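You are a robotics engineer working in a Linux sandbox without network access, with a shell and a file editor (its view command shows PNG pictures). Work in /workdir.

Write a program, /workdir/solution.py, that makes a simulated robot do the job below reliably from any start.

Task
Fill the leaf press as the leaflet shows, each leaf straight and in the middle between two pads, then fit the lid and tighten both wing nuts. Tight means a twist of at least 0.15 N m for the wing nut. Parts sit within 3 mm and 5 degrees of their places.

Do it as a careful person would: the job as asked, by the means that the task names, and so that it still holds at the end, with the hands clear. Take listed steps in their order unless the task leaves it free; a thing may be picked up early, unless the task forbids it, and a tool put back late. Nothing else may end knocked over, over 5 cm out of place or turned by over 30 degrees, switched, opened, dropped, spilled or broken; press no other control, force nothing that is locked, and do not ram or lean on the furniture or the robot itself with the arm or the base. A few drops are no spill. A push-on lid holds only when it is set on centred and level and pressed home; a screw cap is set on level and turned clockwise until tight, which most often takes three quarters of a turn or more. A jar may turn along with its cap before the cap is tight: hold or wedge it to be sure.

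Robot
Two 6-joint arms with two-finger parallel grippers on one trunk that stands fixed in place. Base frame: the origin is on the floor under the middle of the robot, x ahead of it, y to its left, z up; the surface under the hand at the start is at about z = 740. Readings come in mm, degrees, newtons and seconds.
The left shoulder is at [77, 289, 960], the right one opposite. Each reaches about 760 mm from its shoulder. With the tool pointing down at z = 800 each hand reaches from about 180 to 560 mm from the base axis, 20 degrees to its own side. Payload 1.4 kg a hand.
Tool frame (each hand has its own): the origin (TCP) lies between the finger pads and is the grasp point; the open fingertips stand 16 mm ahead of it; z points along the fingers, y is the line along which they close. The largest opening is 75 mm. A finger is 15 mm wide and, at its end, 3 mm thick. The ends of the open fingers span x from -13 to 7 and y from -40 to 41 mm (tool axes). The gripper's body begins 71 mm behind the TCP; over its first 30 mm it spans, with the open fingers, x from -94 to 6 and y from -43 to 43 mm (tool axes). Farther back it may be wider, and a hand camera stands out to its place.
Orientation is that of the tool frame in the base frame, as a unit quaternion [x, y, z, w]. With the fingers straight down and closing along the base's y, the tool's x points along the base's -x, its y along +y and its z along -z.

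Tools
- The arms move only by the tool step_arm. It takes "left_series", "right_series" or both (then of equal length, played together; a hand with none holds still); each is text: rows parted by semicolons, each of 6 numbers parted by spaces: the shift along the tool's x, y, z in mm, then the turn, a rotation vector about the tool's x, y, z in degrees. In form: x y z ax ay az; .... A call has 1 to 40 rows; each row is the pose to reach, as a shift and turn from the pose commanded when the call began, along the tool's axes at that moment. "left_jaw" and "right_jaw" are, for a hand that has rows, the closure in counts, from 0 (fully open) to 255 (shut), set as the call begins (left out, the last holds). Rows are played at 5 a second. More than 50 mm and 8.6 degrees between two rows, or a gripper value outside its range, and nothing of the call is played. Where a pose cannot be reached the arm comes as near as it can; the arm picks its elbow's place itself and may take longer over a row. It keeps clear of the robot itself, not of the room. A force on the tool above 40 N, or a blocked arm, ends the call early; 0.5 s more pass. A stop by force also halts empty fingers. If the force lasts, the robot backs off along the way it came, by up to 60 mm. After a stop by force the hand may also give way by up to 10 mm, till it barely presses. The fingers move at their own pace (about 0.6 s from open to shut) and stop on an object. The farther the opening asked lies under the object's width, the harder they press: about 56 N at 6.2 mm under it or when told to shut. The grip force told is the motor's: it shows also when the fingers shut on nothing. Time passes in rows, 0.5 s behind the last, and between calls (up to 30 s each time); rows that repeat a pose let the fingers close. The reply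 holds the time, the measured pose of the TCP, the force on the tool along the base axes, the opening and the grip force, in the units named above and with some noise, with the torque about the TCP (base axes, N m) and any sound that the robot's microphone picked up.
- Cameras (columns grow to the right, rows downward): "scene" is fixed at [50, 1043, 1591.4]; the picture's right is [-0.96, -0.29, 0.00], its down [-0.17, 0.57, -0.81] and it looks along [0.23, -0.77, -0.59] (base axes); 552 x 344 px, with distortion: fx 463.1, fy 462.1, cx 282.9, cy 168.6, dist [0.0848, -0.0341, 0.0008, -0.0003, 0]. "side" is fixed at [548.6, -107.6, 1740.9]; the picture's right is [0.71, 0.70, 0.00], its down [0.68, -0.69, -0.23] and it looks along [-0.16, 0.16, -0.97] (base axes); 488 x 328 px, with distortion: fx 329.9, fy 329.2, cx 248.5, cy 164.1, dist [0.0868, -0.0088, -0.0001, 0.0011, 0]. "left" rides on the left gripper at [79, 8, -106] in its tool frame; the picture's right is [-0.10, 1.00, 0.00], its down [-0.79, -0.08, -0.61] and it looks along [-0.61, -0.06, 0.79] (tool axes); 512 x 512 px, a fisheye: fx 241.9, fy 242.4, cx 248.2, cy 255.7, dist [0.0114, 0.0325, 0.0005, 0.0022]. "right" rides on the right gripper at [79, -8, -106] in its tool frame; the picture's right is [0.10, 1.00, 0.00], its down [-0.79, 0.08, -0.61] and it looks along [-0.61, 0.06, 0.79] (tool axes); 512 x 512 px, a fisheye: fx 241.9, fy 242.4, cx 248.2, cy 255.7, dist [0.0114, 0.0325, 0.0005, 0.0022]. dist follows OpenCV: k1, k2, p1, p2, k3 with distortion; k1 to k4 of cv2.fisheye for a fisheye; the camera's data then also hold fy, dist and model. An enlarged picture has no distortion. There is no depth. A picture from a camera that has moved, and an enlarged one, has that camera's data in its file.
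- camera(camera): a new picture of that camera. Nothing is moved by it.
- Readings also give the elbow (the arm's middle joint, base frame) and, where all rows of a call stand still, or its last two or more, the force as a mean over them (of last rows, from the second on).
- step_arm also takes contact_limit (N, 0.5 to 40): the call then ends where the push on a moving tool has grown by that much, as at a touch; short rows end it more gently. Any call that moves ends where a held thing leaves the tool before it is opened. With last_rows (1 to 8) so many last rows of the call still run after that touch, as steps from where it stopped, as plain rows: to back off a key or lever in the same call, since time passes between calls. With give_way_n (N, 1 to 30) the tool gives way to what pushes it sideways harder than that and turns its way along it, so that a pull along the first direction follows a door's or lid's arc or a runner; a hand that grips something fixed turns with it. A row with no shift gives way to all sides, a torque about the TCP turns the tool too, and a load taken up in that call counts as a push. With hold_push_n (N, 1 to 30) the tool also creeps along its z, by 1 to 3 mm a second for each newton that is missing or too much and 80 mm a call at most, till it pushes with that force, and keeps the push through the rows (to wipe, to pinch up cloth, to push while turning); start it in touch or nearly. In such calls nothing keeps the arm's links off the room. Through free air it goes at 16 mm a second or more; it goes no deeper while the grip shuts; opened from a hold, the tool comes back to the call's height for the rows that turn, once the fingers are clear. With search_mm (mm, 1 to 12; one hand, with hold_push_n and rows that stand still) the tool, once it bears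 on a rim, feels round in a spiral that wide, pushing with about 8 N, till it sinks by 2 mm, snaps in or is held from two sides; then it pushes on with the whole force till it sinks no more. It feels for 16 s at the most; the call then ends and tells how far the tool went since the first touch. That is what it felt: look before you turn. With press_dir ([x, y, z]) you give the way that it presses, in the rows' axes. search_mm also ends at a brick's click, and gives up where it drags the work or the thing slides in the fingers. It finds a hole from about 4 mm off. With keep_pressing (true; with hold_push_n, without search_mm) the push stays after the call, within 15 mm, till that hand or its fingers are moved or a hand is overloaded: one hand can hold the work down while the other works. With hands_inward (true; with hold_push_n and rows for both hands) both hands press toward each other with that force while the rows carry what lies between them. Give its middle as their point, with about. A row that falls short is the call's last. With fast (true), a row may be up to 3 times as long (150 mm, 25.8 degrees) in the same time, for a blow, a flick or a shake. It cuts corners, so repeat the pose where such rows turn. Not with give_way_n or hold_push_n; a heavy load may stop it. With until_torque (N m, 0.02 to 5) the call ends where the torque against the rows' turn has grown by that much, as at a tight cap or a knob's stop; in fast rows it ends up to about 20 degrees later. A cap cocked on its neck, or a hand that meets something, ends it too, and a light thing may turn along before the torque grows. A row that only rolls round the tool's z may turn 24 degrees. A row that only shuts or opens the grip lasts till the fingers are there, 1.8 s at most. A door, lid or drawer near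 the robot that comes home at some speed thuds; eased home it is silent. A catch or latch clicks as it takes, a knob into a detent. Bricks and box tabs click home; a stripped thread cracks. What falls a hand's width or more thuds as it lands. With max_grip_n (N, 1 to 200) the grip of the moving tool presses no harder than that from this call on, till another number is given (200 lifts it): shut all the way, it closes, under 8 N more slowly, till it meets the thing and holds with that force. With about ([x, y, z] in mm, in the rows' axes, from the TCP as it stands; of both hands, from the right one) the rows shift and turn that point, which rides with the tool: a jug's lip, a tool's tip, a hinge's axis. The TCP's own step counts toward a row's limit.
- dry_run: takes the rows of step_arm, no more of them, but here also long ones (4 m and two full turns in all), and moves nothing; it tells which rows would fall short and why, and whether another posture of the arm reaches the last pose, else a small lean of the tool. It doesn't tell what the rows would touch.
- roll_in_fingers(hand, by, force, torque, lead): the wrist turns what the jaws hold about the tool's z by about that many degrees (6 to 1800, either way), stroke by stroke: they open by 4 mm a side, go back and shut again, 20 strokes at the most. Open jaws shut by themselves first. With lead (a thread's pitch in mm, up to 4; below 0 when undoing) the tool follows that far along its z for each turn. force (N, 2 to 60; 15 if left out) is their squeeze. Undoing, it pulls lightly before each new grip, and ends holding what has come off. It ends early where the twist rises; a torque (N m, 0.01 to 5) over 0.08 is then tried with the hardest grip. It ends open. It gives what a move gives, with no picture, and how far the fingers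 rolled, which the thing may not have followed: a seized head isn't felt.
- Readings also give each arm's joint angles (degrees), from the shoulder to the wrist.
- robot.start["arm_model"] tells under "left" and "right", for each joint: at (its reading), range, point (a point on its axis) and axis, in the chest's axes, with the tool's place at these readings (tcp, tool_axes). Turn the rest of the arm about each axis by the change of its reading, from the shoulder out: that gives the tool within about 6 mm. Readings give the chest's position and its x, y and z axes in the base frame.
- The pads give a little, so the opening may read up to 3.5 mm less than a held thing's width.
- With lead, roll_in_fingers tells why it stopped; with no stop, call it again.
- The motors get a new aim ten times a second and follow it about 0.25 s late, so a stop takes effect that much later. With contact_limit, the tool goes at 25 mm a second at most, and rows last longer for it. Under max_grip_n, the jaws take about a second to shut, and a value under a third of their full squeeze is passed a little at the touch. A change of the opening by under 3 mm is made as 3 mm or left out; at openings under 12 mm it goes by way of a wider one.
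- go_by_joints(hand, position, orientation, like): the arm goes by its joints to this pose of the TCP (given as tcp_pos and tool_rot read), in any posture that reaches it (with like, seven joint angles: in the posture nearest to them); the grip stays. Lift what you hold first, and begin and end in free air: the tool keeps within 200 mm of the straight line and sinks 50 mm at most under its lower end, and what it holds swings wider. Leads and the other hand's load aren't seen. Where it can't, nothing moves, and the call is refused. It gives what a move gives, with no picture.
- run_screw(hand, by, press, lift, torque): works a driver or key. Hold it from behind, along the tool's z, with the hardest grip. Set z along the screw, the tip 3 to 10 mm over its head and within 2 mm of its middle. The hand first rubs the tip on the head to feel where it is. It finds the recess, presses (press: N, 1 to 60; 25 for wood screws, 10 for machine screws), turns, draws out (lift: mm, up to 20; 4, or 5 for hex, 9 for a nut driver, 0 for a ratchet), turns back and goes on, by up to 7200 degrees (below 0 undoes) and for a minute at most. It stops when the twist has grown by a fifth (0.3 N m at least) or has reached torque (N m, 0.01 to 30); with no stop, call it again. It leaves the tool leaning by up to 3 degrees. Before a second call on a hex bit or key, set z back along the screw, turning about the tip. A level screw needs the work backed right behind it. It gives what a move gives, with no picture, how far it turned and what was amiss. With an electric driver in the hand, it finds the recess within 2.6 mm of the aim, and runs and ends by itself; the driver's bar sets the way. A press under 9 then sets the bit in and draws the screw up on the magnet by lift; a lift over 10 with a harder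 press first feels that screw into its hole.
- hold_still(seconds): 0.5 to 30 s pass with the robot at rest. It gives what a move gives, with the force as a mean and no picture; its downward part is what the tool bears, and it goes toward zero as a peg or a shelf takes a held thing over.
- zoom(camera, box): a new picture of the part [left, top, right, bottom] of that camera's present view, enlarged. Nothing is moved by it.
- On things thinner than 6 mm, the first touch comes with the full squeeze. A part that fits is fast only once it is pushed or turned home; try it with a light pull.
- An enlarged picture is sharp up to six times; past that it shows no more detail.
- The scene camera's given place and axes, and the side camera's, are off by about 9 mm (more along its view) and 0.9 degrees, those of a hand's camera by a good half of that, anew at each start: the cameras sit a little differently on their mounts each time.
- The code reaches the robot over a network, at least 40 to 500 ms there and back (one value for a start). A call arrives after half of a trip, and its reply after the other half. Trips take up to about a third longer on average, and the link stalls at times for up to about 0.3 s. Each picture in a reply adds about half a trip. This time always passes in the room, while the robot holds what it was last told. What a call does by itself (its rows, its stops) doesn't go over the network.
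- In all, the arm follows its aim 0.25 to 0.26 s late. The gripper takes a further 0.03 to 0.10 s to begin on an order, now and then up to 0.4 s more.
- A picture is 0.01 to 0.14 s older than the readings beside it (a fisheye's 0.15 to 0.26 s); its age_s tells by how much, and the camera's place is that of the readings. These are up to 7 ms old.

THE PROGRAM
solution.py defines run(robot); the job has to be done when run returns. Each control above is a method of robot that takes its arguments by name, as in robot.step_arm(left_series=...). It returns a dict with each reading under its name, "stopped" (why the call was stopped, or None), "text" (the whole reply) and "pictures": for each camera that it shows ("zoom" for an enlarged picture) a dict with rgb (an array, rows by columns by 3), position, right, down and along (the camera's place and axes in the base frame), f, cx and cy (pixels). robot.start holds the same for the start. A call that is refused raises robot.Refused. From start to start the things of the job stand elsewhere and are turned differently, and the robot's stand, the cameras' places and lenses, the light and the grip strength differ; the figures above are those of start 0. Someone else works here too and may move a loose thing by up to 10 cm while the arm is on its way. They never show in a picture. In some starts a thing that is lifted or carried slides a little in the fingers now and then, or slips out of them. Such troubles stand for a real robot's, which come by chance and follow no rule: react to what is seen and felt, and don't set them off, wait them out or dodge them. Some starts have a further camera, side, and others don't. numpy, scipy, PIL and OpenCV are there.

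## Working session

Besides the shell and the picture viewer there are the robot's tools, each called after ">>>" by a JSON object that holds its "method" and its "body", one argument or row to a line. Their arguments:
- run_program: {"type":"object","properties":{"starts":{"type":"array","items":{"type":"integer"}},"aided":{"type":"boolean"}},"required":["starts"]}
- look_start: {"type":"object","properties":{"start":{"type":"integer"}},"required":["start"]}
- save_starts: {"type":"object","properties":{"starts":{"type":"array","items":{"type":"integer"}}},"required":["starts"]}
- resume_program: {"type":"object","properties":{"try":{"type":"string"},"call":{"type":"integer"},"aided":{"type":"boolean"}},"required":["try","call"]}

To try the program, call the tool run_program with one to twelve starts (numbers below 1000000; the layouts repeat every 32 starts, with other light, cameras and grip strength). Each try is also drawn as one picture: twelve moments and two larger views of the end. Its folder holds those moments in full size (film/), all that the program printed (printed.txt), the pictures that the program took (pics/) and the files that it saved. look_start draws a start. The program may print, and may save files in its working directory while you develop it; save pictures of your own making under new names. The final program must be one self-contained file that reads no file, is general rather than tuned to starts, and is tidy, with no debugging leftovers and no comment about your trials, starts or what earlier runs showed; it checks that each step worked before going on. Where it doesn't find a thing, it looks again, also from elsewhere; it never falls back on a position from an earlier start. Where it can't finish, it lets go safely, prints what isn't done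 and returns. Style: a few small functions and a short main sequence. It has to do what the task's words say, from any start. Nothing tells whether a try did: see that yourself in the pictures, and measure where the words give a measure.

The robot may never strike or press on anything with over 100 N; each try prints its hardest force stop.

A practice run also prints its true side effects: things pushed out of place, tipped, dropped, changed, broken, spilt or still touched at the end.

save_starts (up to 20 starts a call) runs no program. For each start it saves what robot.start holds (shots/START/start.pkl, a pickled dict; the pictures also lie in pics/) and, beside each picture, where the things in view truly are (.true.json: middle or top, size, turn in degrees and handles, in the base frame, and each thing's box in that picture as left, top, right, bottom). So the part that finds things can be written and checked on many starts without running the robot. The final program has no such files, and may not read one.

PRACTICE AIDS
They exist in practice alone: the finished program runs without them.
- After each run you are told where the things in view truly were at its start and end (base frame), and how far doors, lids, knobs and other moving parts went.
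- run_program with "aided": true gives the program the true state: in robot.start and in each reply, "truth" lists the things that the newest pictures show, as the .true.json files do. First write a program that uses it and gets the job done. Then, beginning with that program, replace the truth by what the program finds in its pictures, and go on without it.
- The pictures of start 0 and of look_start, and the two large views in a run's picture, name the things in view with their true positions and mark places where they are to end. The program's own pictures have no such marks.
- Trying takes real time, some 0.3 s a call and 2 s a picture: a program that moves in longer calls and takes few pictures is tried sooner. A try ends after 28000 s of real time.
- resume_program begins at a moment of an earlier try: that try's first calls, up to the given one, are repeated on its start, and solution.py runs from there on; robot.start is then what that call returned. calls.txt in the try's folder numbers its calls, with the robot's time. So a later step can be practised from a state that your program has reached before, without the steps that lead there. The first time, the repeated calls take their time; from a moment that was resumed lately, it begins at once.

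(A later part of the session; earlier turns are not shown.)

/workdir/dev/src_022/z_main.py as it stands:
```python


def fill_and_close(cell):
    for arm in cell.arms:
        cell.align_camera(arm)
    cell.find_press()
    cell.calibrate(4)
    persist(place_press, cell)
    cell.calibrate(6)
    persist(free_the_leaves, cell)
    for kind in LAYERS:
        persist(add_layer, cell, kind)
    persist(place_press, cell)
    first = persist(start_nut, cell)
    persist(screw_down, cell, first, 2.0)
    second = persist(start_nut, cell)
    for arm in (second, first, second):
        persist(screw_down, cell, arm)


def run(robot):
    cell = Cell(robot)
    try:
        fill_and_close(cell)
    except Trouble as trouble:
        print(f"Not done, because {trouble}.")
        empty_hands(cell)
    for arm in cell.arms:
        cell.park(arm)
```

```bash
cd /workdir && cat src/e_cell.py src/z_main.py
```

```text
# ---------------------------------------------------------------- the workplace

LOOKOUTS = [(390, 350), (570, 340), (390, 120), (570, 120), (390, -110), (570, -120), (400, -300)]
"""Places to look at; together their pictures cover what the hands can reach."""
CALIBRATION_VIEWS = [(0, 10), (-80, 0), (40, 25), (80, 0), (-40, 20), (0, 35)]
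ROUGHLY = (20, 20, 12, 10, 8, 10)


class Cell:
    """Both arms and what is known of the table and the press."""

    def __init__(self, robot):
        self.arms = self.left, self.right = Arm(robot, "left"), Arm(robot, "right")
        self.calibration, self.chart = Calibration(self.arms), Chart()
        self.press, self.lid, self.layers, self.leaf_flip, self.nuts = None, None, [], 0, {}
        self.parked, self.steadying, self.misses = set(), None, 0

    @property
    def filling(self):
        """How high the next layer will lie over the underside of the press."""
        return BOARD + sum(kind.thickness for kind in self.layers)

    @property
    def stack(self):
        """The height of the top layer that is as large as the press."""
        return self.filling - (LEAF if self.layers and self.layers[-1].is_leaf else 0)

    def other(self, arm):
        return self.right if arm is self.left else self.left

    def park(self, arm):
        if arm not in self.parked:
            self.let_go(arm)
            arm.travel(hand_at(290, arm.sign * 400, 930, arm.sign * 15), OPEN)
            self.parked.add(arm)

    def use(self, arm):
        """Gives the table to one arm."""
        self.park(self.other(arm))
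        self.let_go(arm)
        self.parked.discard(arm)
        return arm

    def let_go(self, arm):
        if arm is self.steadying:
            self.steadying = None
            arm.release()
            arm.slide(shift(z=35) @ arm.pose @ shift(z=-45))

    def by_distance(self, point):
        return sorted(self.arms, key=lambda arm: arm.distance(point))

    def nearest_arm(self, point):
        return self.by_distance(point)[0]

    def lookouts(self, side):
        """Wide pictures from one place after another, beginning on the given side."""
        for x, y in sorted(LOOKOUTS, key=lambda place: round(abs(place[1] - 110 - 230 * side) / 100)):
            arm = self.use(self.nearest_arm(np.array([x, y])))
            arm.face(np.array([x, y, TABLE]), 200)
            view = arm.look()
            if self.press is not None:
                self.chart.update(view, self.press)
            yield arm, view

    def survey(self):
        self.chart = Chart()
        for _ in self.lookouts(side=1):
            pass

    # ------------------------------------------------------------ finding parts

    def sight(self, arm, kind, guess, margin=16, known=False):
        """Looks closely at a flat part. Returns its pose, or None if it is not there.

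        Unless the part is known to be there, its holes or its colour have to tell that it is the right one.
        """
        view = arm.look_closely(carry(guess, kind.shape.points), margin)
        if kind.is_leaf:
            ways = guess, guess @ shift(8) @ turn(z=180)
            fits = [best_fit(view, kind.shape, nearby(T, 5, 4), ROUGHLY) for T in ways]
            found = max(fits, key=lambda found: found.score - found.roughness)
            right = found.score > 0.75 and leaf_colour(view, kind.shape, found.pose) == kind.shape.material
        else:
            found = best_fit(view, kind.shape, nearby(guess, 8, 4, roll=15), ROUGHLY, reach=8)
            right = found.score > 0.75 and (known or found.share("hole") > 0.3) and not self.is_other(kind, found.pose)
        if not right:
            return None
        return found.pose if tilt_of(found.pose) > 4.5 else flattened(found.pose)

    def locate(self, kind, hint=None):
        """Finds a loose part of this kind, where it was last or else anywhere; of several it takes the nearest."""
        for arm, guess, margin in self.candidates(kind, hint):
            pose = self.sight(arm, kind, guess, margin)
            if pose is not None:
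                return shift(z=max(TABLE - lowest(pose, kind.corners * [1, 1, 0]), 0)) @ pose
        raise Trouble(f"no loose {kind.name} is to be seen")

    def candidates(self, kind, hint):
        """Places where such a part may lie, each with the arm whose camera is on it and a margin for the doubt."""
        if hint is not None:
            arm = self.use(self.nearest_arm(hint[:3, 3]))
            arm.face(hint[:3, 3], 130)
            yield arm, hint, 30
        for height, bleached in ((REST - 4, False), (35, False), (REST - 4, True)):
            for arm, view in self.lookouts(kind.side):
                for guess in sorted(spot_flat(view, kind, height, bleached), key=lambda T: T[0, 3]):
                    if height > REST or kind.is_leaf or apart(guess, self.press) > 30:
                        yield arm, guess, 16

    def is_other(self, kind, pose):
        """Whether what looks like a loose pad or lid at this pose is in fact the press, or the lid instead of a pad."""
        off = to_six(inv(self.press) @ pose)
        stacked = norm(off[:2]) < 15 and off[2] < self.stack - 1 and tilt_of(pose) < 5
        return stacked or kind is BLOTTER and self.lid is not None and apart(pose, self.lid) < 25

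    # ------------------------------------------------------------ the press

    def fit_stack(self, arm, margin=14):
        """A close picture of where the press is thought to be, and the fit of its outline."""
        shape = top_shape(self.stack)
        blockers = self.steadying.blockers() if self.steadying not in (None, arm) else []
        view = arm.look_closely(carry(self.press, np.vstack([shape.points, *bolts(BOARD)])), margin, blockers)
        found = best_fit(view, shape, nearby(self.press, 9, 4), (15, 15, 8, 3, 3, 8), reach=8, enough=0.88)
        if self.layers and (abs(found.pose[2, 3] - TABLE - FEET) > 12 or tilt_of(found.pose) > 6):
            found = Fit(self.press)
        return view, found

    def sight_press(self, arm, mark=None, margin=14):
        """Measures the press where it is thought to be. Returns the picture, or None if it is not there."""
        view, found = self.fit_stack(arm, margin)
        if found.score < 0.7:
            return None
        top, bare = found.pose, [x for x in ENDS if x not in self.nuts]
        if self.layers:
            found = fit_bolts(view, top, self.stack, bare) if bare else Fit(top)
        if max(found.share("post"), found.share("tip")) < 0.5 or self.layers and found.share("tip") < 0.5:
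            if self.layers != LAYERS:
                return None
            self.press = flattened(top, FULL * UP, TABLE + FEET + FULL)
            return view
        if mark is None:
            mark = self.calibration.new_mark(flattened(found.pose, height=TABLE + FEET))
        self.press = self.calibration.add(arm, mark, found)
        view.camera = arm.pose @ arm.mount
        return view

    def find_press(self):
        """Searches the table for the press."""
        top = BLOTTER if top_shape(self.stack).material == "pad" else LID
        known = self.press
        for bleached in (False, True):
            for arm, view in self.lookouts(BASE.side):
                for guess in spot_flat(view, top, FEET + self.stack - top.thickness, bleached):
                    self.press = flattened(guess, height=TABLE + FEET)
                    if known is not None and abs(wrap(yaw_of(guess) - yaw_of(known))) > 90:
                        self.press = self.press @ turn(z=180)
                    if self.sight_press(arm, margin=22) is not None:
                        return
                    self.press = known
        raise Trouble("the press is not to be seen")

    def check_press(self, arm):
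        """Measures the press afresh from above; searches for it if it has been moved."""
        for _ in range(3):
            self.use(arm).face(self.press[:3, 3] + self.stack * UP, 95)
            view = self.sight_press(arm)
            if view is not None:
                return view
            self.find_press()
        raise Trouble("the press cannot be measured")

    # ------------------------------------------------------------ calibration

    def align_camera(self, arm):
        """Finds out how the hand's camera really sits, from where it sees the fingers."""
        fits = []
        for x, y in ((400, 130), (420, 20), (400, 260), (480, 130)):
            self.use(arm).face(np.array([x, arm.sign * y, TABLE]), 150)
            fits.append(arm.find_fingers())
            if len(fits) > 1 and max(found.score for found in fits) > 0.93:
                break
        arm.mount = inv(max(fits, key=lambda found: found.score).pose) @ arm.mount

    def calibrate(self, views):
        """Learns both arms' errors from seeing the press in several postures."""
        mark = self.calibration.new_mark(flattened(self.press, height=TABLE + FEET))
        for arm in sorted(self.arms, key=lambda arm: arm in self.parked):
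            for yaw, tilt in CALIBRATION_VIEWS[:views]:
                self.use(arm).face(self.press[:3, 3], 115, yaw, tilt)
                if self.sight_press(arm, mark, margin=28) is None:
                    self.find_press()
                    mark = len(self.calibration.marks) - 1


def clears(hand, heights):
    """Whether the hand's body stays off everything on the table."""
    points = carry(hand, HULL)
    return (points[:, 2] > heights[cells_of(points)]).all()


def fill_and_close(cell):
    for arm in cell.arms:
        persist(Cell.align_camera, cell, arm)
    persist(Cell.find_press, cell, tries=2)
    persist(Cell.calibrate, cell, 4)
    persist(Cell.survey, cell)
    persist(place_press, cell)
    persist(Cell.calibrate, cell, 6)
    persist(free_the_leaves, cell)
    for kind in LAYERS:
        persist(add_layer, cell, kind)
    persist(add_nuts, cell, tries=8)
    first, second = cell.nuts
    persist(screw_down, cell, first, SNUG_TURNS)
    persist(screw_down, cell, second)
    persist(screw_down, cell, first)


def run(robot):
    cell = Cell(robot)
    try:
        fill_and_close(cell)
    except Trouble as trouble:
        print(f"Not done, because {trouble}.")
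        empty_hands(cell)
    for arm in sorted(cell.arms, key=lambda arm: arm is cell.steadying):
        with suppress(Trouble):
            cell.park(arm)
```

```bash
cd /workdir && cat src/f_layers.py
```

```text
# ---------------------------------------------------------------- carrying flat parts

LOW_CRUISE = 28
"""How far a part is lifted to clear the rests and the nuts."""


def grasps(kind, exact):
    """Ways to hold a flat part by its long edges, in its own frame; exact ones show all of it to the camera."""
    places = (0, -10, 10) if exact else (0, -10, 10, -45, 45, -62, 62, -70, 70)
    if kind.is_leaf:
        places = [STATIONS[np.argmax(BLADES[kind.shape.material])]]
    tilts = (0, 10, 20, -10, -20) if exact else (0, 10, 20, 30, 38, 45, 48, -10, -20)
    for along, tilt in sorted(product(places, tilts), key=lambda way: 2 * abs(way[0]) + abs(way[1])):
        for flip in (0, 180):
            yield tips_at(along, 0, -kind.depth, flip, tilt)


def opening(kind):
    return kind.width + (12 if kind.is_leaf else 16)


def off_the_floor(cell, kind, pose, grasp):
    """The grasp, raised as far as the fingertips need. A leaf that lies flat on something needs them to touch it."""
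    floor = lowest(pose, kind.corners * [1, 1, 0])
    if kind is BASE:
        floor -= FEET
    elif floor > TABLE + REST / 2 and not covered(cell.press, HALF_LENGTH, HALF_WIDTH)[cells_of(pose[:3, 3])]:
        floor -= REST
    depth = floor + (-1.5 if kind.is_leaf else 0.7) - lowest(pose @ grasp, fingertips(opening(kind)))
    return shift(z=max(depth, 0)) @ grasp


def plan_move(cell, kind, pose, goals, into_press=False):
    """An arm, a grasp and the first of the goals to which they can bring the part, or None."""
    here = cell.chart.heights(None if kind is BASE or apart(pose, cell.press) < 30 else cell.press)
    there = cell.chart.heights() if into_press else here
    lift = shift(z=BOLT_TOP + 2 - cell.filling if into_press else LOW_CRUISE - 10)
    holds = [off_the_floor(cell, kind, pose, grasp) for grasp in grasps(kind, into_press)]
    arms = cell.by_distance(pose[:3, 3])
    for group in ([arm] for arm in arms) if into_press else [arms]:
        ways = [(arm, grasp) for grasp, arm in product(holds, group)
                if clears(pose @ grasp, here) and arm.can_grasp(pose @ grasp)]
        for goal, (arm, grasp) in product(goals, ways):
            if clears(goal @ grasp, there) and arm.reaches(goal @ grasp) and arm.can_grasp(lift @ goal @ grasp, 12):
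                return arm, grasp, goal
    return None


def pick(cell, arm, kind, pose, grasp):
    """Takes hold of a part that was seen at this pose. Returns its pose in the hand, or None if it has been moved."""
    cell.use(arm).travel(arm.over(pose @ grasp, 50), opening(kind))
    if kind is BASE:
        seen = None if cell.sight_press(arm) is None else cell.press
    else:
        seen = cell.sight(arm, kind, pose, known=True)
    if seen is None or apart(seen, pose) > 25 or abs(wrap(yaw_of(seen) - yaw_of(pose))) > 12:
        return None
    hand = seen @ off_the_floor(cell, kind, seen, grasp)
    arm.settle(hand, within=1.2, tries=2)
    blocked = arm.pose[2, 3] - hand[2, 3]
    if blocked > 3:
        arm.settle(shift(z=blocked - 1.5) @ hand, tries=1)
    held = inv(arm.pose) @ seen
    arm.take(kind.squeeze, carry(held, kind.shape.points))
    if not kind.width - 7 < arm.width < kind.width + 3:
        raise Trouble(f"the {kind.name} is not between the fingers")
    return held


def set_down(arm, hand, width, lift=LOW_CRUISE):
    """Carries what the hand holds low over the table to this pose of the hand, and lets go."""
    arm.travel(hand, height=hand[2, 3] + lift)
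    arm.release(width)
    arm.rise(45)


def raking_path(arm, kind, pose, along, behind, tilt):
    """The hands that set the fingertips behind a part's far edge, draw it toward the arm and leave it."""
    side = np.sign(pose[:2, 1] @ (pose[:2, 3] - arm.pivots[0, :2]))
    edge = level(*carry(pose, [along, side * HALF_WIDTH, kind.thickness]), yaw_of(pose) + side * 90)
    room = edge[2, 3] - min(lowest(pose, kind.corners), TABLE)
    depth = min(8, max(room - 1, 3)) if behind > 0 else 6
    way = 40 if along else np.clip(arm.distance(pose[:3, 3]) - 460, 40, 95)
    path = (behind, 5), (behind, -depth), (min(behind, 0) - way, -depth), (min(behind, 0) - way + 6, 12)
    move = edge @ shift(-0.4 * way if along else -way) @ inv(edge)
    return [edge @ tips_at(x + 4, 0, z, 0, tilt) for x, z in path], move


def rake(cell, kind, pose):
    """Draws a part nearer with the fingertips, the lid by its nearer end. Returns about where it then is."""
    heights = cell.chart.heights(cell.press)
    for behind, arm, tilt in product((14, 9, -12), cell.by_distance(pose[:3, 3]), (30, 38, 44, 48)):
        along = min((-55, 55), key=lambda x: arm.distance(carry(pose, [x, 0, 0]))) if kind is LID else 0
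        path = raking_path(arm, kind, pose, along, behind, tilt)[0]
        if clears(path[1], heights) and arm.reaches(*path):
            cell.use(arm).travel(arm.over(path[0], 25), OPEN)
            seen = cell.sight(arm, kind, pose, known=True)
            if seen is None or apart(seen, pose) > 20:
                return seen
            path, move = raking_path(arm, kind, seen, along, behind, tilt)
            for hand in path:
                arm.slide(hand, step=6, width=20 if along else OPEN)
            return move @ seen
    raise Trouble(f"the {kind.name} lies out of reach")


def spare_places(cell, kind, pose):
    """Bare places on the table for a loose part, the handiest first."""
    places = cell.chart.places(HALF_LENGTH, HALF_WIDTH, range(0, 180, 30), cell.press)
    reach = np.min([norm(places[:, :2] - arm.pivots[0, :2], axis=1) for arm in cell.arms], axis=0)
    cramped = np.maximum(110 - norm(places[:, :2] - cell.press[:2, 3], axis=1), 0)
    cost = (2 * np.maximum(abs(reach - 380) - 50, 0) + 0.2 * norm(places[:, :2] - pose[:2, 3], axis=1)
            + 2 * cramped - 3 * np.minimum(places[:, 3], 35))
    return [level(x, y, TABLE, yaw + flip) for x, y, yaw, _ in places[np.argsort(cost)[:40]] for flip in (0, 180)]


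def move_aside(cell, kind, pose):
    """Brings a part to where it is in nobody's way and easy to take. Returns about where it then is."""
    plan = None if kind.is_leaf else plan_move(cell, kind, pose, spare_places(cell, kind, pose))
    if plan is None:
        return rake(cell, kind, pose)
    arm, grasp, goal = plan
    held = pick(cell, arm, kind, pose, grasp)
    if held is None:
        return None
    arm.rise(LOW_CRUISE + 10)
    set_down(arm, goal @ inv(arm.measure_load(kind.shape, held)), OPEN, lift=75)
    return goal


def free_the_leaves(cell):
    """Moves the lid aside if it lies on a leaf or too close to one."""
    lid = None
    for _ in range(4):
        lid = cell.lid = cell.locate(LID, lid)
        arm = cell.use(cell.nearest_arm(lid[:3, 3]))
        arm.face(lid[:3, 3], 130)
        rgb, valid = from_above(arm.look(), REST + LEAF)
        leaves = np.any([colour_mask(colour, rgb) for colour in BLADES], axis=0) & valid
        leaves = cv2.morphologyEx(leaves.astype(np.uint8), cv2.MORPH_OPEN, disc(5)) > 0
        if not (leaves & covered(flattened(lid), HALF_LENGTH + 16, HALF_WIDTH + 16)).any():
            return
        lid = move_aside(cell, LID, lid)
    raise Trouble("the lid cannot be moved off the leaves")


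# ---------------------------------------------------------------- filling the press

def places_in_press(cell, kind):
    """Both ways round in which a layer can lie; leaves point the same way if they can."""
    return [cell.press @ turn(z=flip) @ shift(z=cell.filling) for flip in (cell.leaf_flip, 180 - cell.leaf_flip)]


def aim_at_press(cell, arm, hand):
    """Measures the press with the empty hand nearly where it will hold the part. Returns whether it was there."""
    before, camera = cell.press, (inv(cell.press) @ hand @ arm.mount)[0, 3]
    slanted = min(abs(camera), BOLT_X - 30) if abs(camera) < BOLT_X else max(abs(camera), BOLT_X + 30)
    view = before @ shift(np.sign(camera) * slanted - camera) @ inv(before) @ hand
    view = view if arm.reaches(view, shift(z=8) @ view) else hand
    cell.use(arm).travel(shift(z=8) @ view, OPEN)
    arm.settle(view, tries=1)
    if cell.sight_press(arm) is None:
        cell.find_press()
        return False
    return apart(cell.press, before) < 12


def fetch(cell, kind, hint):
    """Finds a part and lifts it. Returns the arm, the part's pose in the hand and which way round it will lie."""
    for _ in range(9):
        pose = hint = cell.locate(kind, hint)
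        plan = plan_move(cell, kind, pose, places_in_press(cell, kind), into_press=True)
        if plan is None:
            hint = rake_or_move(cell, kind, pose)
            continue
        arm, grasp, goal = plan
        flip = abs(round(wrap(yaw_of(goal) - yaw_of(cell.press))))
        if kind.is_leaf or aim_at_press(cell, arm, shift(z=BOLT_TOP + 4 - cell.filling) @ goal @ grasp):
            held = pick(cell, arm, kind, pose, grasp)
            if held is not None:
                arm.rise(LOW_CRUISE)
                return arm, arm.measure_load(kind.shape, held), flip
    raise Trouble(f"the {kind.name} cannot be picked up")


def rake_or_move(cell, kind, pose):
    arm = cell.nearest_arm(pose[:3, 3])
    crosswise = abs(wrap(yaw_of(pose) - arm.bearing(pose[:3, 3]), 180)) > 50
    if kind is BLOTTER and crosswise and arm.distance(pose[:3, 3]) > 490:
        return rake(cell, kind, pose)
    return move_aside(cell, kind, pose)


def look_past_load(cell, arm, held, flip):
    """Holds the part beside the press, so that the camera sees both bolts, and measures the press."""
    back = -np.sign((inv(held) @ arm.mount)[0, 3])
    for attempt in range(4):
        above = cell.press @ turn(z=flip) @ shift(z=BOLT_TOP + 12)
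        sides = sorted((-1, 1), key=lambda side: abs(arm.distance(carry(above, [0, 80 * side, 0])) - 380))
        views = [above @ shift(back * x, side * y) @ inv(held) for x, y in ((30, 82), (0, 72)) for side in sides]
        views = [T for T in views if arm.reaches(T)]
        if not views:
            break
        view = views[attempt % len(views)]
        cell.use(arm).travel(view, height=view[2, 3] + 12)
        if cell.sight_press(arm) is not None:
            return
        cell.find_press()
    raise Trouble("the press cannot be measured")


def side_view_error(cell, arm, held, flip):
    """Checks that the press is still where the empty hand saw it, and tells how far off the look past the load is."""
    exact = cell.press
    look_past_load(cell, arm, held, flip)
    error = inv(cell.press) @ exact
    return error if norm(error[:2, 3]) < 4.5 and abs(yaw_of(error)) < 2 else np.eye(4)


def low_over(kind, held, place, floor):
    """The hand that holds a part just over its place, with the fingertips off the layer beneath."""
    hand = place @ inv(held)
    return shift(z=1 + max(floor - lowest(hand, fingertips(kind.width)), 0)) @ hand


def thread_on(cell, arm, kind, held, flip):
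    """Lowers a pad or the lid over both bolts, trying a little to each side if it stays on their tips."""
    error = side_view_error(cell, arm, held, flip)
    for x, y in ((0, 0), (0, 0), (0, 1.8), (0, -1.8), (1.8, 0), (-1.8, 0)):
        press = cell.press @ error @ turn(z=flip)
        tips = press @ shift(x, y, BOLT_TOP)
        arm.slide(tips @ shift(z=12) @ inv(held), step=20)
        held = arm.measure_load(kind.shape, held)
        arm.settle(tips @ shift(z=4) @ inv(held), within=0.6)
        arm.slide(tips @ shift(z=-7) @ inv(held), step=2)
        now = arm.measure_load(kind.shape, held)
        if carry(inv(tips) @ arm.pose @ now, [[-BOLT_X, 0, 0], [BOLT_X, 0, 0]])[:, 2].max() < -3.2:
            arm.slide(low_over(kind, now, press @ shift(z=cell.filling), press[2, 3] + cell.stack), step=4)
            return
        arm.rise(30)
        held = arm.measure_load(kind.shape, now)
        look_past_load(cell, arm, held, flip)
    raise Trouble(f"the {kind.name} does not go over the bolts")


def lay_leaf(cell, arm, kind, held, flip):
    """Brings a leaf down over the middle of the top pad, which shows all round it."""
    def place():
        return cell.press @ turn(z=flip) @ shift(z=cell.filling)

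    def low():
        return low_over(kind, held, place(), place()[2, 3])

    for _ in range(3):
        above = place() @ shift(z=BOLT_TOP + 12 - cell.filling) @ inv(held)
        cell.use(arm).travel(above, height=above[2, 3] + 12)
        view = cell.sight_press(arm)
        if view is not None:
            break
        look_past_load(cell, arm, held, flip)
    held = arm.measure_load(kind.shape, held, view=view)
    arm.slide(shift(z=6) @ low(), step=8)
    for attempt in range(9):
        view = cell.sight_press(arm)
        held = arm.measure_load(kind.shape, held, view=view)
        off = to_six(inv(place()) @ arm.pose @ held)
        if view is not None and attempt and norm(off[:2]) < 0.45 + 0.12 * attempt and abs(off[5]) < 1.2:
            return
        arm.settle(low(), within=0.45, tries=3)
    raise Trouble(f"the {kind.name} cannot be brought over the middle of the press")


def let_down(arm, kind):
    """Lets a layer drop between barely opened fingers, which then nudge a leaf back into their middle."""
    width = arm.width
    for gap in (3.7, 0.5, 12) if kind.is_leaf else (5, 13):
        arm.release(width + gap)
    arm.rise(55)


def misplaced(cell, arm, kind, flip, play):
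    """Looks at the layer that was put down last. Returns None if it lies right, or else about where it is."""
    cell.layers.append(kind)
    try:
        view = cell.sight_press(arm) or cell.check_press(arm)
    finally:
        cell.layers.pop()
    place = cell.press @ turn(z=flip) @ shift(z=cell.filling)
    spread = (8, 8, 0.4, 0.5, 0.5, 8) if kind.is_leaf else (8, 8, 4, 2, 2, 8)
    found = best_fit(view, kind.shape, nearby(place, 5, 4), spread)
    off = to_six(inv(place) @ found.pose)
    if found.score > 0.7 and norm(off[:2]) < play and -3.5 < off[2] < 6 and norm(off[3:]) < 3.8:
        return None
    return found.pose


def add_layer(cell, kind):
    """Puts the next layer into the press and checks it."""
    hint = None
    for attempt in range(4):
        arm, held, flip = fetch(cell, kind, hint)
        (lay_leaf if kind.is_leaf else thread_on)(cell, arm, kind, held, flip)
        let_down(arm, kind)
        hint = misplaced(cell, arm, kind, flip, play=1.4 + 0.25 * attempt if kind.is_leaf else 4.5)
        if hint is None:
            cell.layers.append(kind)
            cell.leaf_flip = flip if kind.is_leaf else cell.leaf_flip
            return
    raise Trouble(f"the {kind.name} does not lie right")


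def persist(step, cell, *details, tries=5):
    """Repeats a step, from empty hands, until it works."""
    for _ in range(tries - 1):
        try:
            return step(cell, *details)
        except Trouble as trouble:
            print(f"Trying again, because {trouble}.")
            empty_hands(cell)
    return step(cell, *details)


def empty_hands(cell):
    """Puts back whatever the hands hold and lifts them clear."""
    for arm in cell.arms:
        for _ in range(3):
            if arm.source is not None and arm.width > 2:
                with suppress(Trouble):
                    cell.use(arm).travel(shift(z=1) @ arm.source)
                    break
        if arm not in cell.parked:
            with suppress(Trouble):
                cell.let_go(arm)
                arm.release(min(arm.width + 16, OPEN))
                arm.rise(50)
```

```bash
cd /workdir && cat src/g_nuts.py
```

```text
# ---------------------------------------------------------------- where the press stands

HUB_GRIP = 2.5
"""How far above a nut's underside the fingertips hold its hub."""
NUT_IN_HAND = (3, 1, 4, 1, 4, 3)
AROUND_WINGS = 54.0
PITCH, TIGHT = 1.0, 0.25
SNUG_TURNS = 5.0
"""How far the first nut is run down before the second follows, so that the lid stays level."""


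def own_end(press, arm):
    """Where along the press the bolt on this arm's side stands."""
    return np.sign(press[1, 0]) * arm.sign * BOLT_X


def can_turn(arm, press, end):
    """Whether this arm can give a nut on that bolt more than half a turn."""
    tip = carry(press, [end, 0, BOLT_TOP])
    return arm.reaches(*[tips_at(*tip + 24 * UP, arm.bearing(tip) + yaw) for yaw in (100, 45, 0, -45, -90)])


def steadying_hand(press, arm, heights):
    """How this arm can hold its own end of the press, base and all, leaning away from the other end, or None."""
    end = press @ turn(z=90 + 90 * np.sign(press[1, 0]) * arm.sign)
    for tilt in (48, 45, 42):
        hand = end @ tips_at(9 - HALF_LENGTH, 0, 1, 0, tilt)
        if clears(hand, heights) and arm.reaches(hand, shift(z=70) @ hand):
            return hand
    return None


def suits(cell, press):
    """Whether both arms reach the press, and each can turn the nut on its side while the other holds on."""
    full = cell.layers == LAYERS
    heights = cell.chart.heights() if full else np.full(AREA.shape[:2], TABLE)
    if abs(press[1, 0]) < 0.6 or not (full or all(arm.distance(press[:3, 3]) < 490 for arm in cell.arms)):
        return False
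    return all(can_turn(arm, press, own_end(press, arm)) and steadying_hand(press, arm, heights) is not None
               for arm in cell.arms)


def press_places(cell):
    """Bare places for the press, the best first. It is best across the table and between the arms."""
    places = cell.chart.places(HALF_LENGTH, HALF_WIDTH, range(0, 180, 10))
    ends = BOLT_X * np.c_[np.cos(np.radians(places[:, 2])), np.sin(np.radians(places[:, 2]))]
    bolts, middles = ([norm(places[:, :2] + share * arm.sign * ends - arm.pivots[0, :2], axis=1) for arm in cell.arms]
                      for share in (1, 0))
    common = 0.05 * norm(places[:, :2] - cell.press[:2, 3], axis=1) - 2.5 * np.minimum(places[:, 3], 45)
    common += np.maximum(np.max(middles, axis=0) - 440, 0) + np.maximum(270 - places[:, 0], 0)
    across = np.maximum(abs(np.array(bolts) - 350) - 70, 0).sum(0) + np.maximum(abs(places[:, 2] - 90) - 15, 0)
    best = [level(x, y, TABLE + FEET, yaw) for x, y, yaw, _ in places[np.argsort(common + across)[:40]]]
    best = [T for T in best if suits(cell, T)][:8]
    if cell.layers != LAYERS:
        best += [level(x, y, TABLE + FEET, yaw) for x, y, yaw, _ in places[np.argsort(common)[:8]]]
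    return best


def place_press(cell):
    """Moves the press, if need be, to where both arms can work on it."""
    if suits(cell, cell.press):
        return
    cell.survey()
    cell.check_press(cell.nearest_arm(cell.press[:3, 3]))
    plan = plan_move(cell, BASE, cell.press, [T @ turn(z=flip) for T in press_places(cell) for flip in (0, 180)])
    if plan is None:
        raise Trouble("there is no room for the press within reach of both hands")
    arm, grasp, goal = plan
    held = pick(cell, arm, BASE, cell.press, grasp)
    if held is None:
        raise Trouble("the press has been moved")
    set_down(arm, shift(z=0.5) @ goal @ inv(held), OPEN)
    cell.press = goal
    cell.check_press(arm)
    if apart(cell.press, goal) > 10:
        raise Trouble("the press is not where it was put")


# ---------------------------------------------------------------- loose nuts

def sight_nut(cell, arm, place, margin=25):
    """Looks closely at a loose nut that may be at this place. Returns its pose or None."""
    hiding = [cylinder(end, 22, FULL, BOLT_TOP + 22) for end in cell.nuts]
    if place[2] < TABLE + FULL / 2:
        hiding.append(box(HALF_LENGTH + 2, HALF_WIDTH + 2, 0, FULL))
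    view = arm.look_closely(place + box(20, 20, 0, 20), margin, [carry(cell.press, piece) for piece in hiding])
    found = fit_nut(view, place)
    on_bolt = min(apart(found.pose, cell.press @ shift(end)) for end in ENDS) < 5
    return found.pose if found.score > 0.75 and not on_bolt else None


def middle_of(nut):
    """The place under a nut on what bears it, which is the table or the lid."""
    x, y, z = carry(nut, [0, 0, 10])
    return np.array([x, y, TABLE if z < TABLE + 35 else TABLE + FEET + FULL])


def nut_candidates(cell, hint):
    """Places on the table and the lid where a loose nut may lie, each with an arm that sees it and a margin."""
    if hint is not None:
        arm = cell.use(cell.nearest_arm(hint))
        arm.face(hint, 110)
        yield arm, hint, 35
    for side in (0, 1):
        for arm, view in cell.lookouts(side):
            for place in spot_nuts(view, cell.press):
                yield arm, place, 25
        arm = cell.nearest_arm(cell.press[:3, 3])
        cell.check_press(arm)
        for x in (-40, 0, 40):
            yield arm, carry(cell.press, [x, 0, FULL]), 35


def locate_nut(cell, hint):
    for arm, place, margin in nut_candidates(cell, hint):
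        nut = sight_nut(cell, arm, place, margin)
        if nut is not None:
            return nut
    raise Trouble("no loose wing nut is to be seen")


def is_upright(nut):
    return tilt_of(nut) < 20


def nut_hand(nut, heading, tilt):
    """The hand that takes a loose nut, with the lowest corner of its fingertips beside the nut's middle."""
    x, y, _ = carry(nut, [0, 0, 13])
    z = lowest(nut, NUT.points) + (HUB_GRIP if is_upright(nut) else 0.6)
    ahead = 5.75 * np.cos(np.radians(tilt)) * np.clip(tilt / 30, -1, 1)
    return level(x, y, z, heading) @ tips_at(ahead, 0, 0, 0, tilt)


def can_take(arm, hand, heights):
    return clears(hand, heights) and arm.can_grasp(hand)


def hub_grasps(nut, arms, heights):
    """Those of these arms, each with a heading, that can take a standing nut from straight above."""
    ways = product(arms, (yaw_of(nut), yaw_of(nut) + 180)) if is_upright(nut) else ()
    return [(arm, heading) for arm, heading in ways if can_take(arm, nut_hand(nut, heading, 0), heights)]


def uprighting_grasps(nut):
    """Heading and tilt of a hand that holds a lying nut by its wing tips, and the tilt that stands it up."""
    top = np.degrees(np.arctan2(nut[1, 2], nut[0, 2]))
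    return [] if is_upright(nut) else [(top + 180, 47, -40), (top + 180, 47, -37), (top, -30, 56), (top, -30, 53)]


def plain_grasps(nut):
    """The same for a hand that only carries a nut."""
    return [(yaw_of(nut) + skew + quarter, tilt, tilt)
            for skew in (0, -22, 22, 45) for tilt in (0, 20, 35, 47) for quarter in (0, 180, 90, 270)]


def nut_plans(cell, nut, turners):
    """Ways to take a nut, the best first: arm, heading, tilt and the hand that puts it down again, if it has to.

    A nut is put down where one of the arms that are to turn it is nearer to taking it by its hub.
    """
    heights = cell.chart.heights(cell.press)
    for arm, heading in hub_grasps(nut, turners, heights):
        yield arm, heading, 0, None
    places = cell.chart.places(15, 15, [0], cell.press)
    reach = np.min([abs(norm(places[:, :2] - arm.pivots[0, :2], axis=1) - 380) for arm in turners], axis=0)
    cost = np.maximum(reach, 50) + 0.15 * norm(places[:, :2] - nut[:2, 3], axis=1) - 3 * np.minimum(places[:, 3], 40)
    places = places[np.argsort(cost)][:400, :2]
    places = places[np.sort(np.unique(places // 40, axis=0, return_index=True)[1])]
    for (heading, tilt, put_tilt), arm in product(uprighting_grasps(nut) + plain_grasps(nut), cell.arms):
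        hand = nut_hand(nut, heading, tilt)
        if not can_take(arm, hand, heights):
            continue
        for place, yaw in product(places, (0, -40, 40, -75, 75, -100, 100)):
            put = hand_at(*place, TABLE, arm.bearing(place) + yaw, put_tilt)
            put = shift(z=TABLE - 1.5 - lowest(put @ inv(hand) @ nut, NUT.points)) @ put
            then = put @ inv(hand) @ nut
            if tilt != put_tilt:
                then = level(*then[:2, 3], TABLE, yaw_of(then))
            if can_take(arm, put, heights) and is_handy(cell, then, turners, heights):
                yield arm, heading, tilt, put
                break


def is_handy(cell, nut, turners, heights):
    if is_upright(nut):
        return bool(hub_grasps(nut, turners, heights))
    return any(can_take(arm, nut_hand(nut, heading, tilt), heights)
               for (heading, tilt, _), arm in product(uprighting_grasps(nut)[:1], cell.arms))


def grip_nut(cell, arm, nut, heading, tilt, width):
    """Takes a nut that was seen at this pose. Returns its pose in the hand, or None if it has been moved."""
    cell.use(arm).travel(arm.over(nut_hand(nut, heading, tilt), 40), width)
    seen = sight_nut(cell, arm, middle_of(nut))
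    if seen is None or is_upright(seen) != is_upright(nut):
        return None
    turned = wrap(yaw_of(seen) - yaw_of(nut), 180 if is_upright(nut) else 360)
    if norm(middle_of(seen) - middle_of(nut)) > 18 or abs(turned) > 10:
        return None
    arm.settle(nut_hand(seen, heading + turned, tilt), within=0.8, tries=3)
    held = inv(arm.pose) @ seen
    arm.take(30, carry(held, NUT.points))
    arm.rise(30)
    if arm.width < 4:
        raise Trouble("the wing nut is not between the fingers")
    return held


def fetch_nut(cell, turners):
    """Takes a nut upright by its hub with one of these arms. Returns that arm and the nut's pose in its hand.

    Each way of taking it gets two chances before the next best one is tried.
    """
    hint = None
    for _ in range(9):
        nut = locate_nut(cell, hint)
        plans, hint = list(islice(nut_plans(cell, nut, turners), cell.misses // 2 + 1)), middle_of(nut)
        if not plans:
            raise Trouble("a wing nut lies where it cannot be taken")
        arm, heading, tilt, put = plans[-1]
        cell.misses += 1
        held = grip_nut(cell, arm, nut, heading, tilt, 32 if put is None else AROUND_WINGS)
        if held is None:
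            continue
        cell.misses = 0
        if put is None:
            return arm, arm.measure_load(NUT, held, spread=NUT_IN_HAND)
        arm.travel(arm.over(put, 12))
        arm.settle(put, tries=1)
        arm.release(arm.width + 16)
        arm.rise(40)
        hint = middle_of(put @ held)
    raise Trouble("no wing nut can be taken by its hub")


# ---------------------------------------------------------------- nuts on the bolts

def turn_about(arm, point, degrees, sink=0.0, step=7.0, **options):
    """Turns the hand about the upright line through a point. Returns why it stopped, or None."""
    start, q, postures = arm.pose, arm.q, []
    for share in np.linspace(0, 1, int(abs(degrees) / step) + 2)[1:]:
        q = arm.solve(shift(*point) @ level(0, 0, -sink * share, degrees * share) @ shift(*-point) @ start, q, 0.3)
        if q is None:
            raise Trouble(f"the {arm.side} hand cannot turn the nut")
        postures.append(q)
    arm.aim = arm.q
    return arm.play(postures + postures[-1:], **options)


def sight_upright_nut(arm, place, yaw=0.0):
    """The pose of a nut that should be on its bolt near this place."""
    found = fit_nut(arm.look_closely(place + box(20, 20, 0, 20), margin=16), place, yaw)
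    if found.score < 0.7 or tilt_of(found.pose) > 7 or norm(found.pose[:2, 3] - place[:2]) > 20:
        raise Trouble("a wing nut is not on its bolt")
    return flattened(found.pose, 6 * UP)


def start_nut(cell, arm, held, end):
    """Sets the nut in the hand on a bolt, gives it a first half turn and lets go."""
    def hand(height):
        tip = carry(cell.press, [end, 0, BOLT_TOP + height])
        return level(*tip, arm.bearing(tip) + 92 + yaw_of(DOWN @ held)) @ inv(held)

    for attempt in range(4):
        before = cell.press
        cell.use(arm).travel(hand(24) @ shift(-20), height=CRUISE + 20)
        arm.settle(hand(16) @ shift(-20), tries=1)
        if cell.sight_press(arm) is None:
            cell.find_press()
        elif apart(cell.press, before) < 10:
            break
        if attempt == 3 or not can_turn(arm, cell.press, end):
            raise Trouble("the press has been moved")
    held = arm.measure_load(NUT, held, spread=NUT_IN_HAND)
    arm.slide(hand(10))
    arm.settle(hand(3), within=0.6)
    arm.slide(hand(-4), step=1.5)
    turn_about(arm, hand(0)[:3, 3], -184, sink=1.5)
    arm.release(AROUND_WINGS)
    arm.rise(32)


def has_nut(cell, arm, end):
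    """Whether a nut stands on this bolt. A doubt is settled from other sides."""
    for yaw in (-80, 0, 70):
        cell.use(arm).face(carry(cell.press, [0.6 * end, 0, FULL]), 75, yaw)
        if cell.sight_press(arm) is None:
            cell.check_press(arm)
        place = carry(cell.press, [end, 0, BOLT_TOP - 2])
        with suppress(Trouble):
            if norm(sight_upright_nut(arm, place)[:3, 3] - place) < 8:
                return True
    return False


def add_nuts(cell):
    """Fetches one nut after the other and starts each on a bare bolt."""
    while len(cell.nuts) < len(ENDS):
        place_press(cell)
        ways = [(arm, end) for end, arm in product(ENDS, cell.arms)
                if end not in cell.nuts and can_turn(arm, cell.press, end)]
        arm, held = fetch_nut(cell, [arm for arm, _ in ways])
        end = max((end for turner, end in ways if turner is arm), key=lambda end: end * own_end(cell.press, arm))
        start_nut(cell, arm, held, end)
        if not has_nut(cell, arm, end):
            raise Trouble("a wing nut did not stay on its bolt")
        cell.nuts[end] = 0.0


def steady(cell, arm):
    """Holds the press by this arm's end. If the other hand holds it, that lets go only then."""
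    if cell.steadying is not cell.other(arm):
        cell.use(arm)
    for _ in range(3):
        hand = steadying_hand(cell.press, arm, cell.chart.heights())
        if hand is None:
            break
        grasp = inv(cell.press) @ hand
        arm.travel(shift(z=70) @ hand, OPEN, height=CRUISE + 35)
        found = cell.fit_stack(arm)[1]
        if found.score < 0.5 or apart(found.pose, cell.press) > 20:
            cell.check_press(arm)
            continue
        hand = flattened(found.pose, np.array([grasp[0, 3], 0, FULL])) @ grasp
        arm.slide(shift(z=6) @ hand)
        arm.settle(hand, within=1.0, tries=2)
        arm.grip(20)
        if abs(arm.width - 55) < 4:
            cell.let_go(cell.other(arm))
            cell.steadying, cell.parked = arm, set()
            return
        arm.release()
        arm.rise(70)
    raise Trouble("the press cannot be held")


def stroke_start(arm, nut):
    """The hand that takes a nut on its bolt with as much clockwise travel as it can, and that travel."""
    bearing = arm.bearing(nut[:3, 3])
    start = min(wrap(yaw_of(nut) - bearing - 28, 180) + 28, 104)
    return tips_at(*nut[:3, 3] + (HUB_GRIP + 0.8) * UP, bearing + start), start + 94


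def stroke(cell, arm, end, nut):
    """Grips the nut's hub and turns it by up to half a turn. Returns about where it then is, or None if it is tight."""
    bearing = arm.bearing(nut[:3, 3])
    swing = wrap(yaw_of(stroke_start(arm, nut)[0] @ DOWN) - bearing) - wrap(yaw_of(arm.pose @ DOWN) - bearing)
    turn_about(arm, nut[:3, 3], swing, step=16, fast=True)
    nut = sight_upright_nut(arm, nut[:3, 3], yaw_of(nut))
    hand, travel = stroke_start(arm, nut)
    arm.settle(hand, within=2.0, tries=2)
    arm.grip(45)
    if abs(arm.width - 2 * HUB_RADIUS) > 4:
        raise Trouble("the fingers are not on the wing nut's hub")
    held, stops = inv(arm.pose) @ nut, 0
    while travel > 15 and stops < 2:
        before = yaw_of(arm.pose)
        stopped = turn_about(arm, nut[:3, 3], -travel, PITCH * travel / 360, until_torque=TIGHT)
        turned = (before - yaw_of(arm.pose) + 30) % 360 - 30
        cell.nuts[end] += turned / 360
        if stopped and "torque" not in stopped:
            raise Trouble(f"the {arm.side} hand was stopped as it turned a nut: {stopped}")
        travel, stops = travel - turned if stopped else 0, (stops if turned < 25 else 0) + bool(stopped)
    nut = flattened(arm.pose @ held)
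    arm.release(AROUND_WINGS)
    return None if stops == 2 else nut


def screw_down(cell, end, turns=np.inf):
    """Turns the nut at one end until it has made so many turns or is tight, while the other hand holds the press."""
    place_press(cell)
    arm = next(arm for arm in cell.arms if own_end(cell.press, arm) == end)
    steady(cell, cell.other(arm))
    place = carry(cell.press, [end, 0, max(BOLT_TOP - 2 - PITCH * cell.nuts[end], FULL - 3)])
    arm.travel(tips_at(*place + 32 * UP, arm.bearing(place)), AROUND_WINGS, height=CRUISE + 20)
    nut = sight_upright_nut(arm, place)
    for _ in range(28):
        nut = stroke(cell, arm, end, nut)
        if nut is None or cell.nuts[end] > turns:
            return arm.rise(40)
    raise Trouble("a wing nut does not get tight")
```

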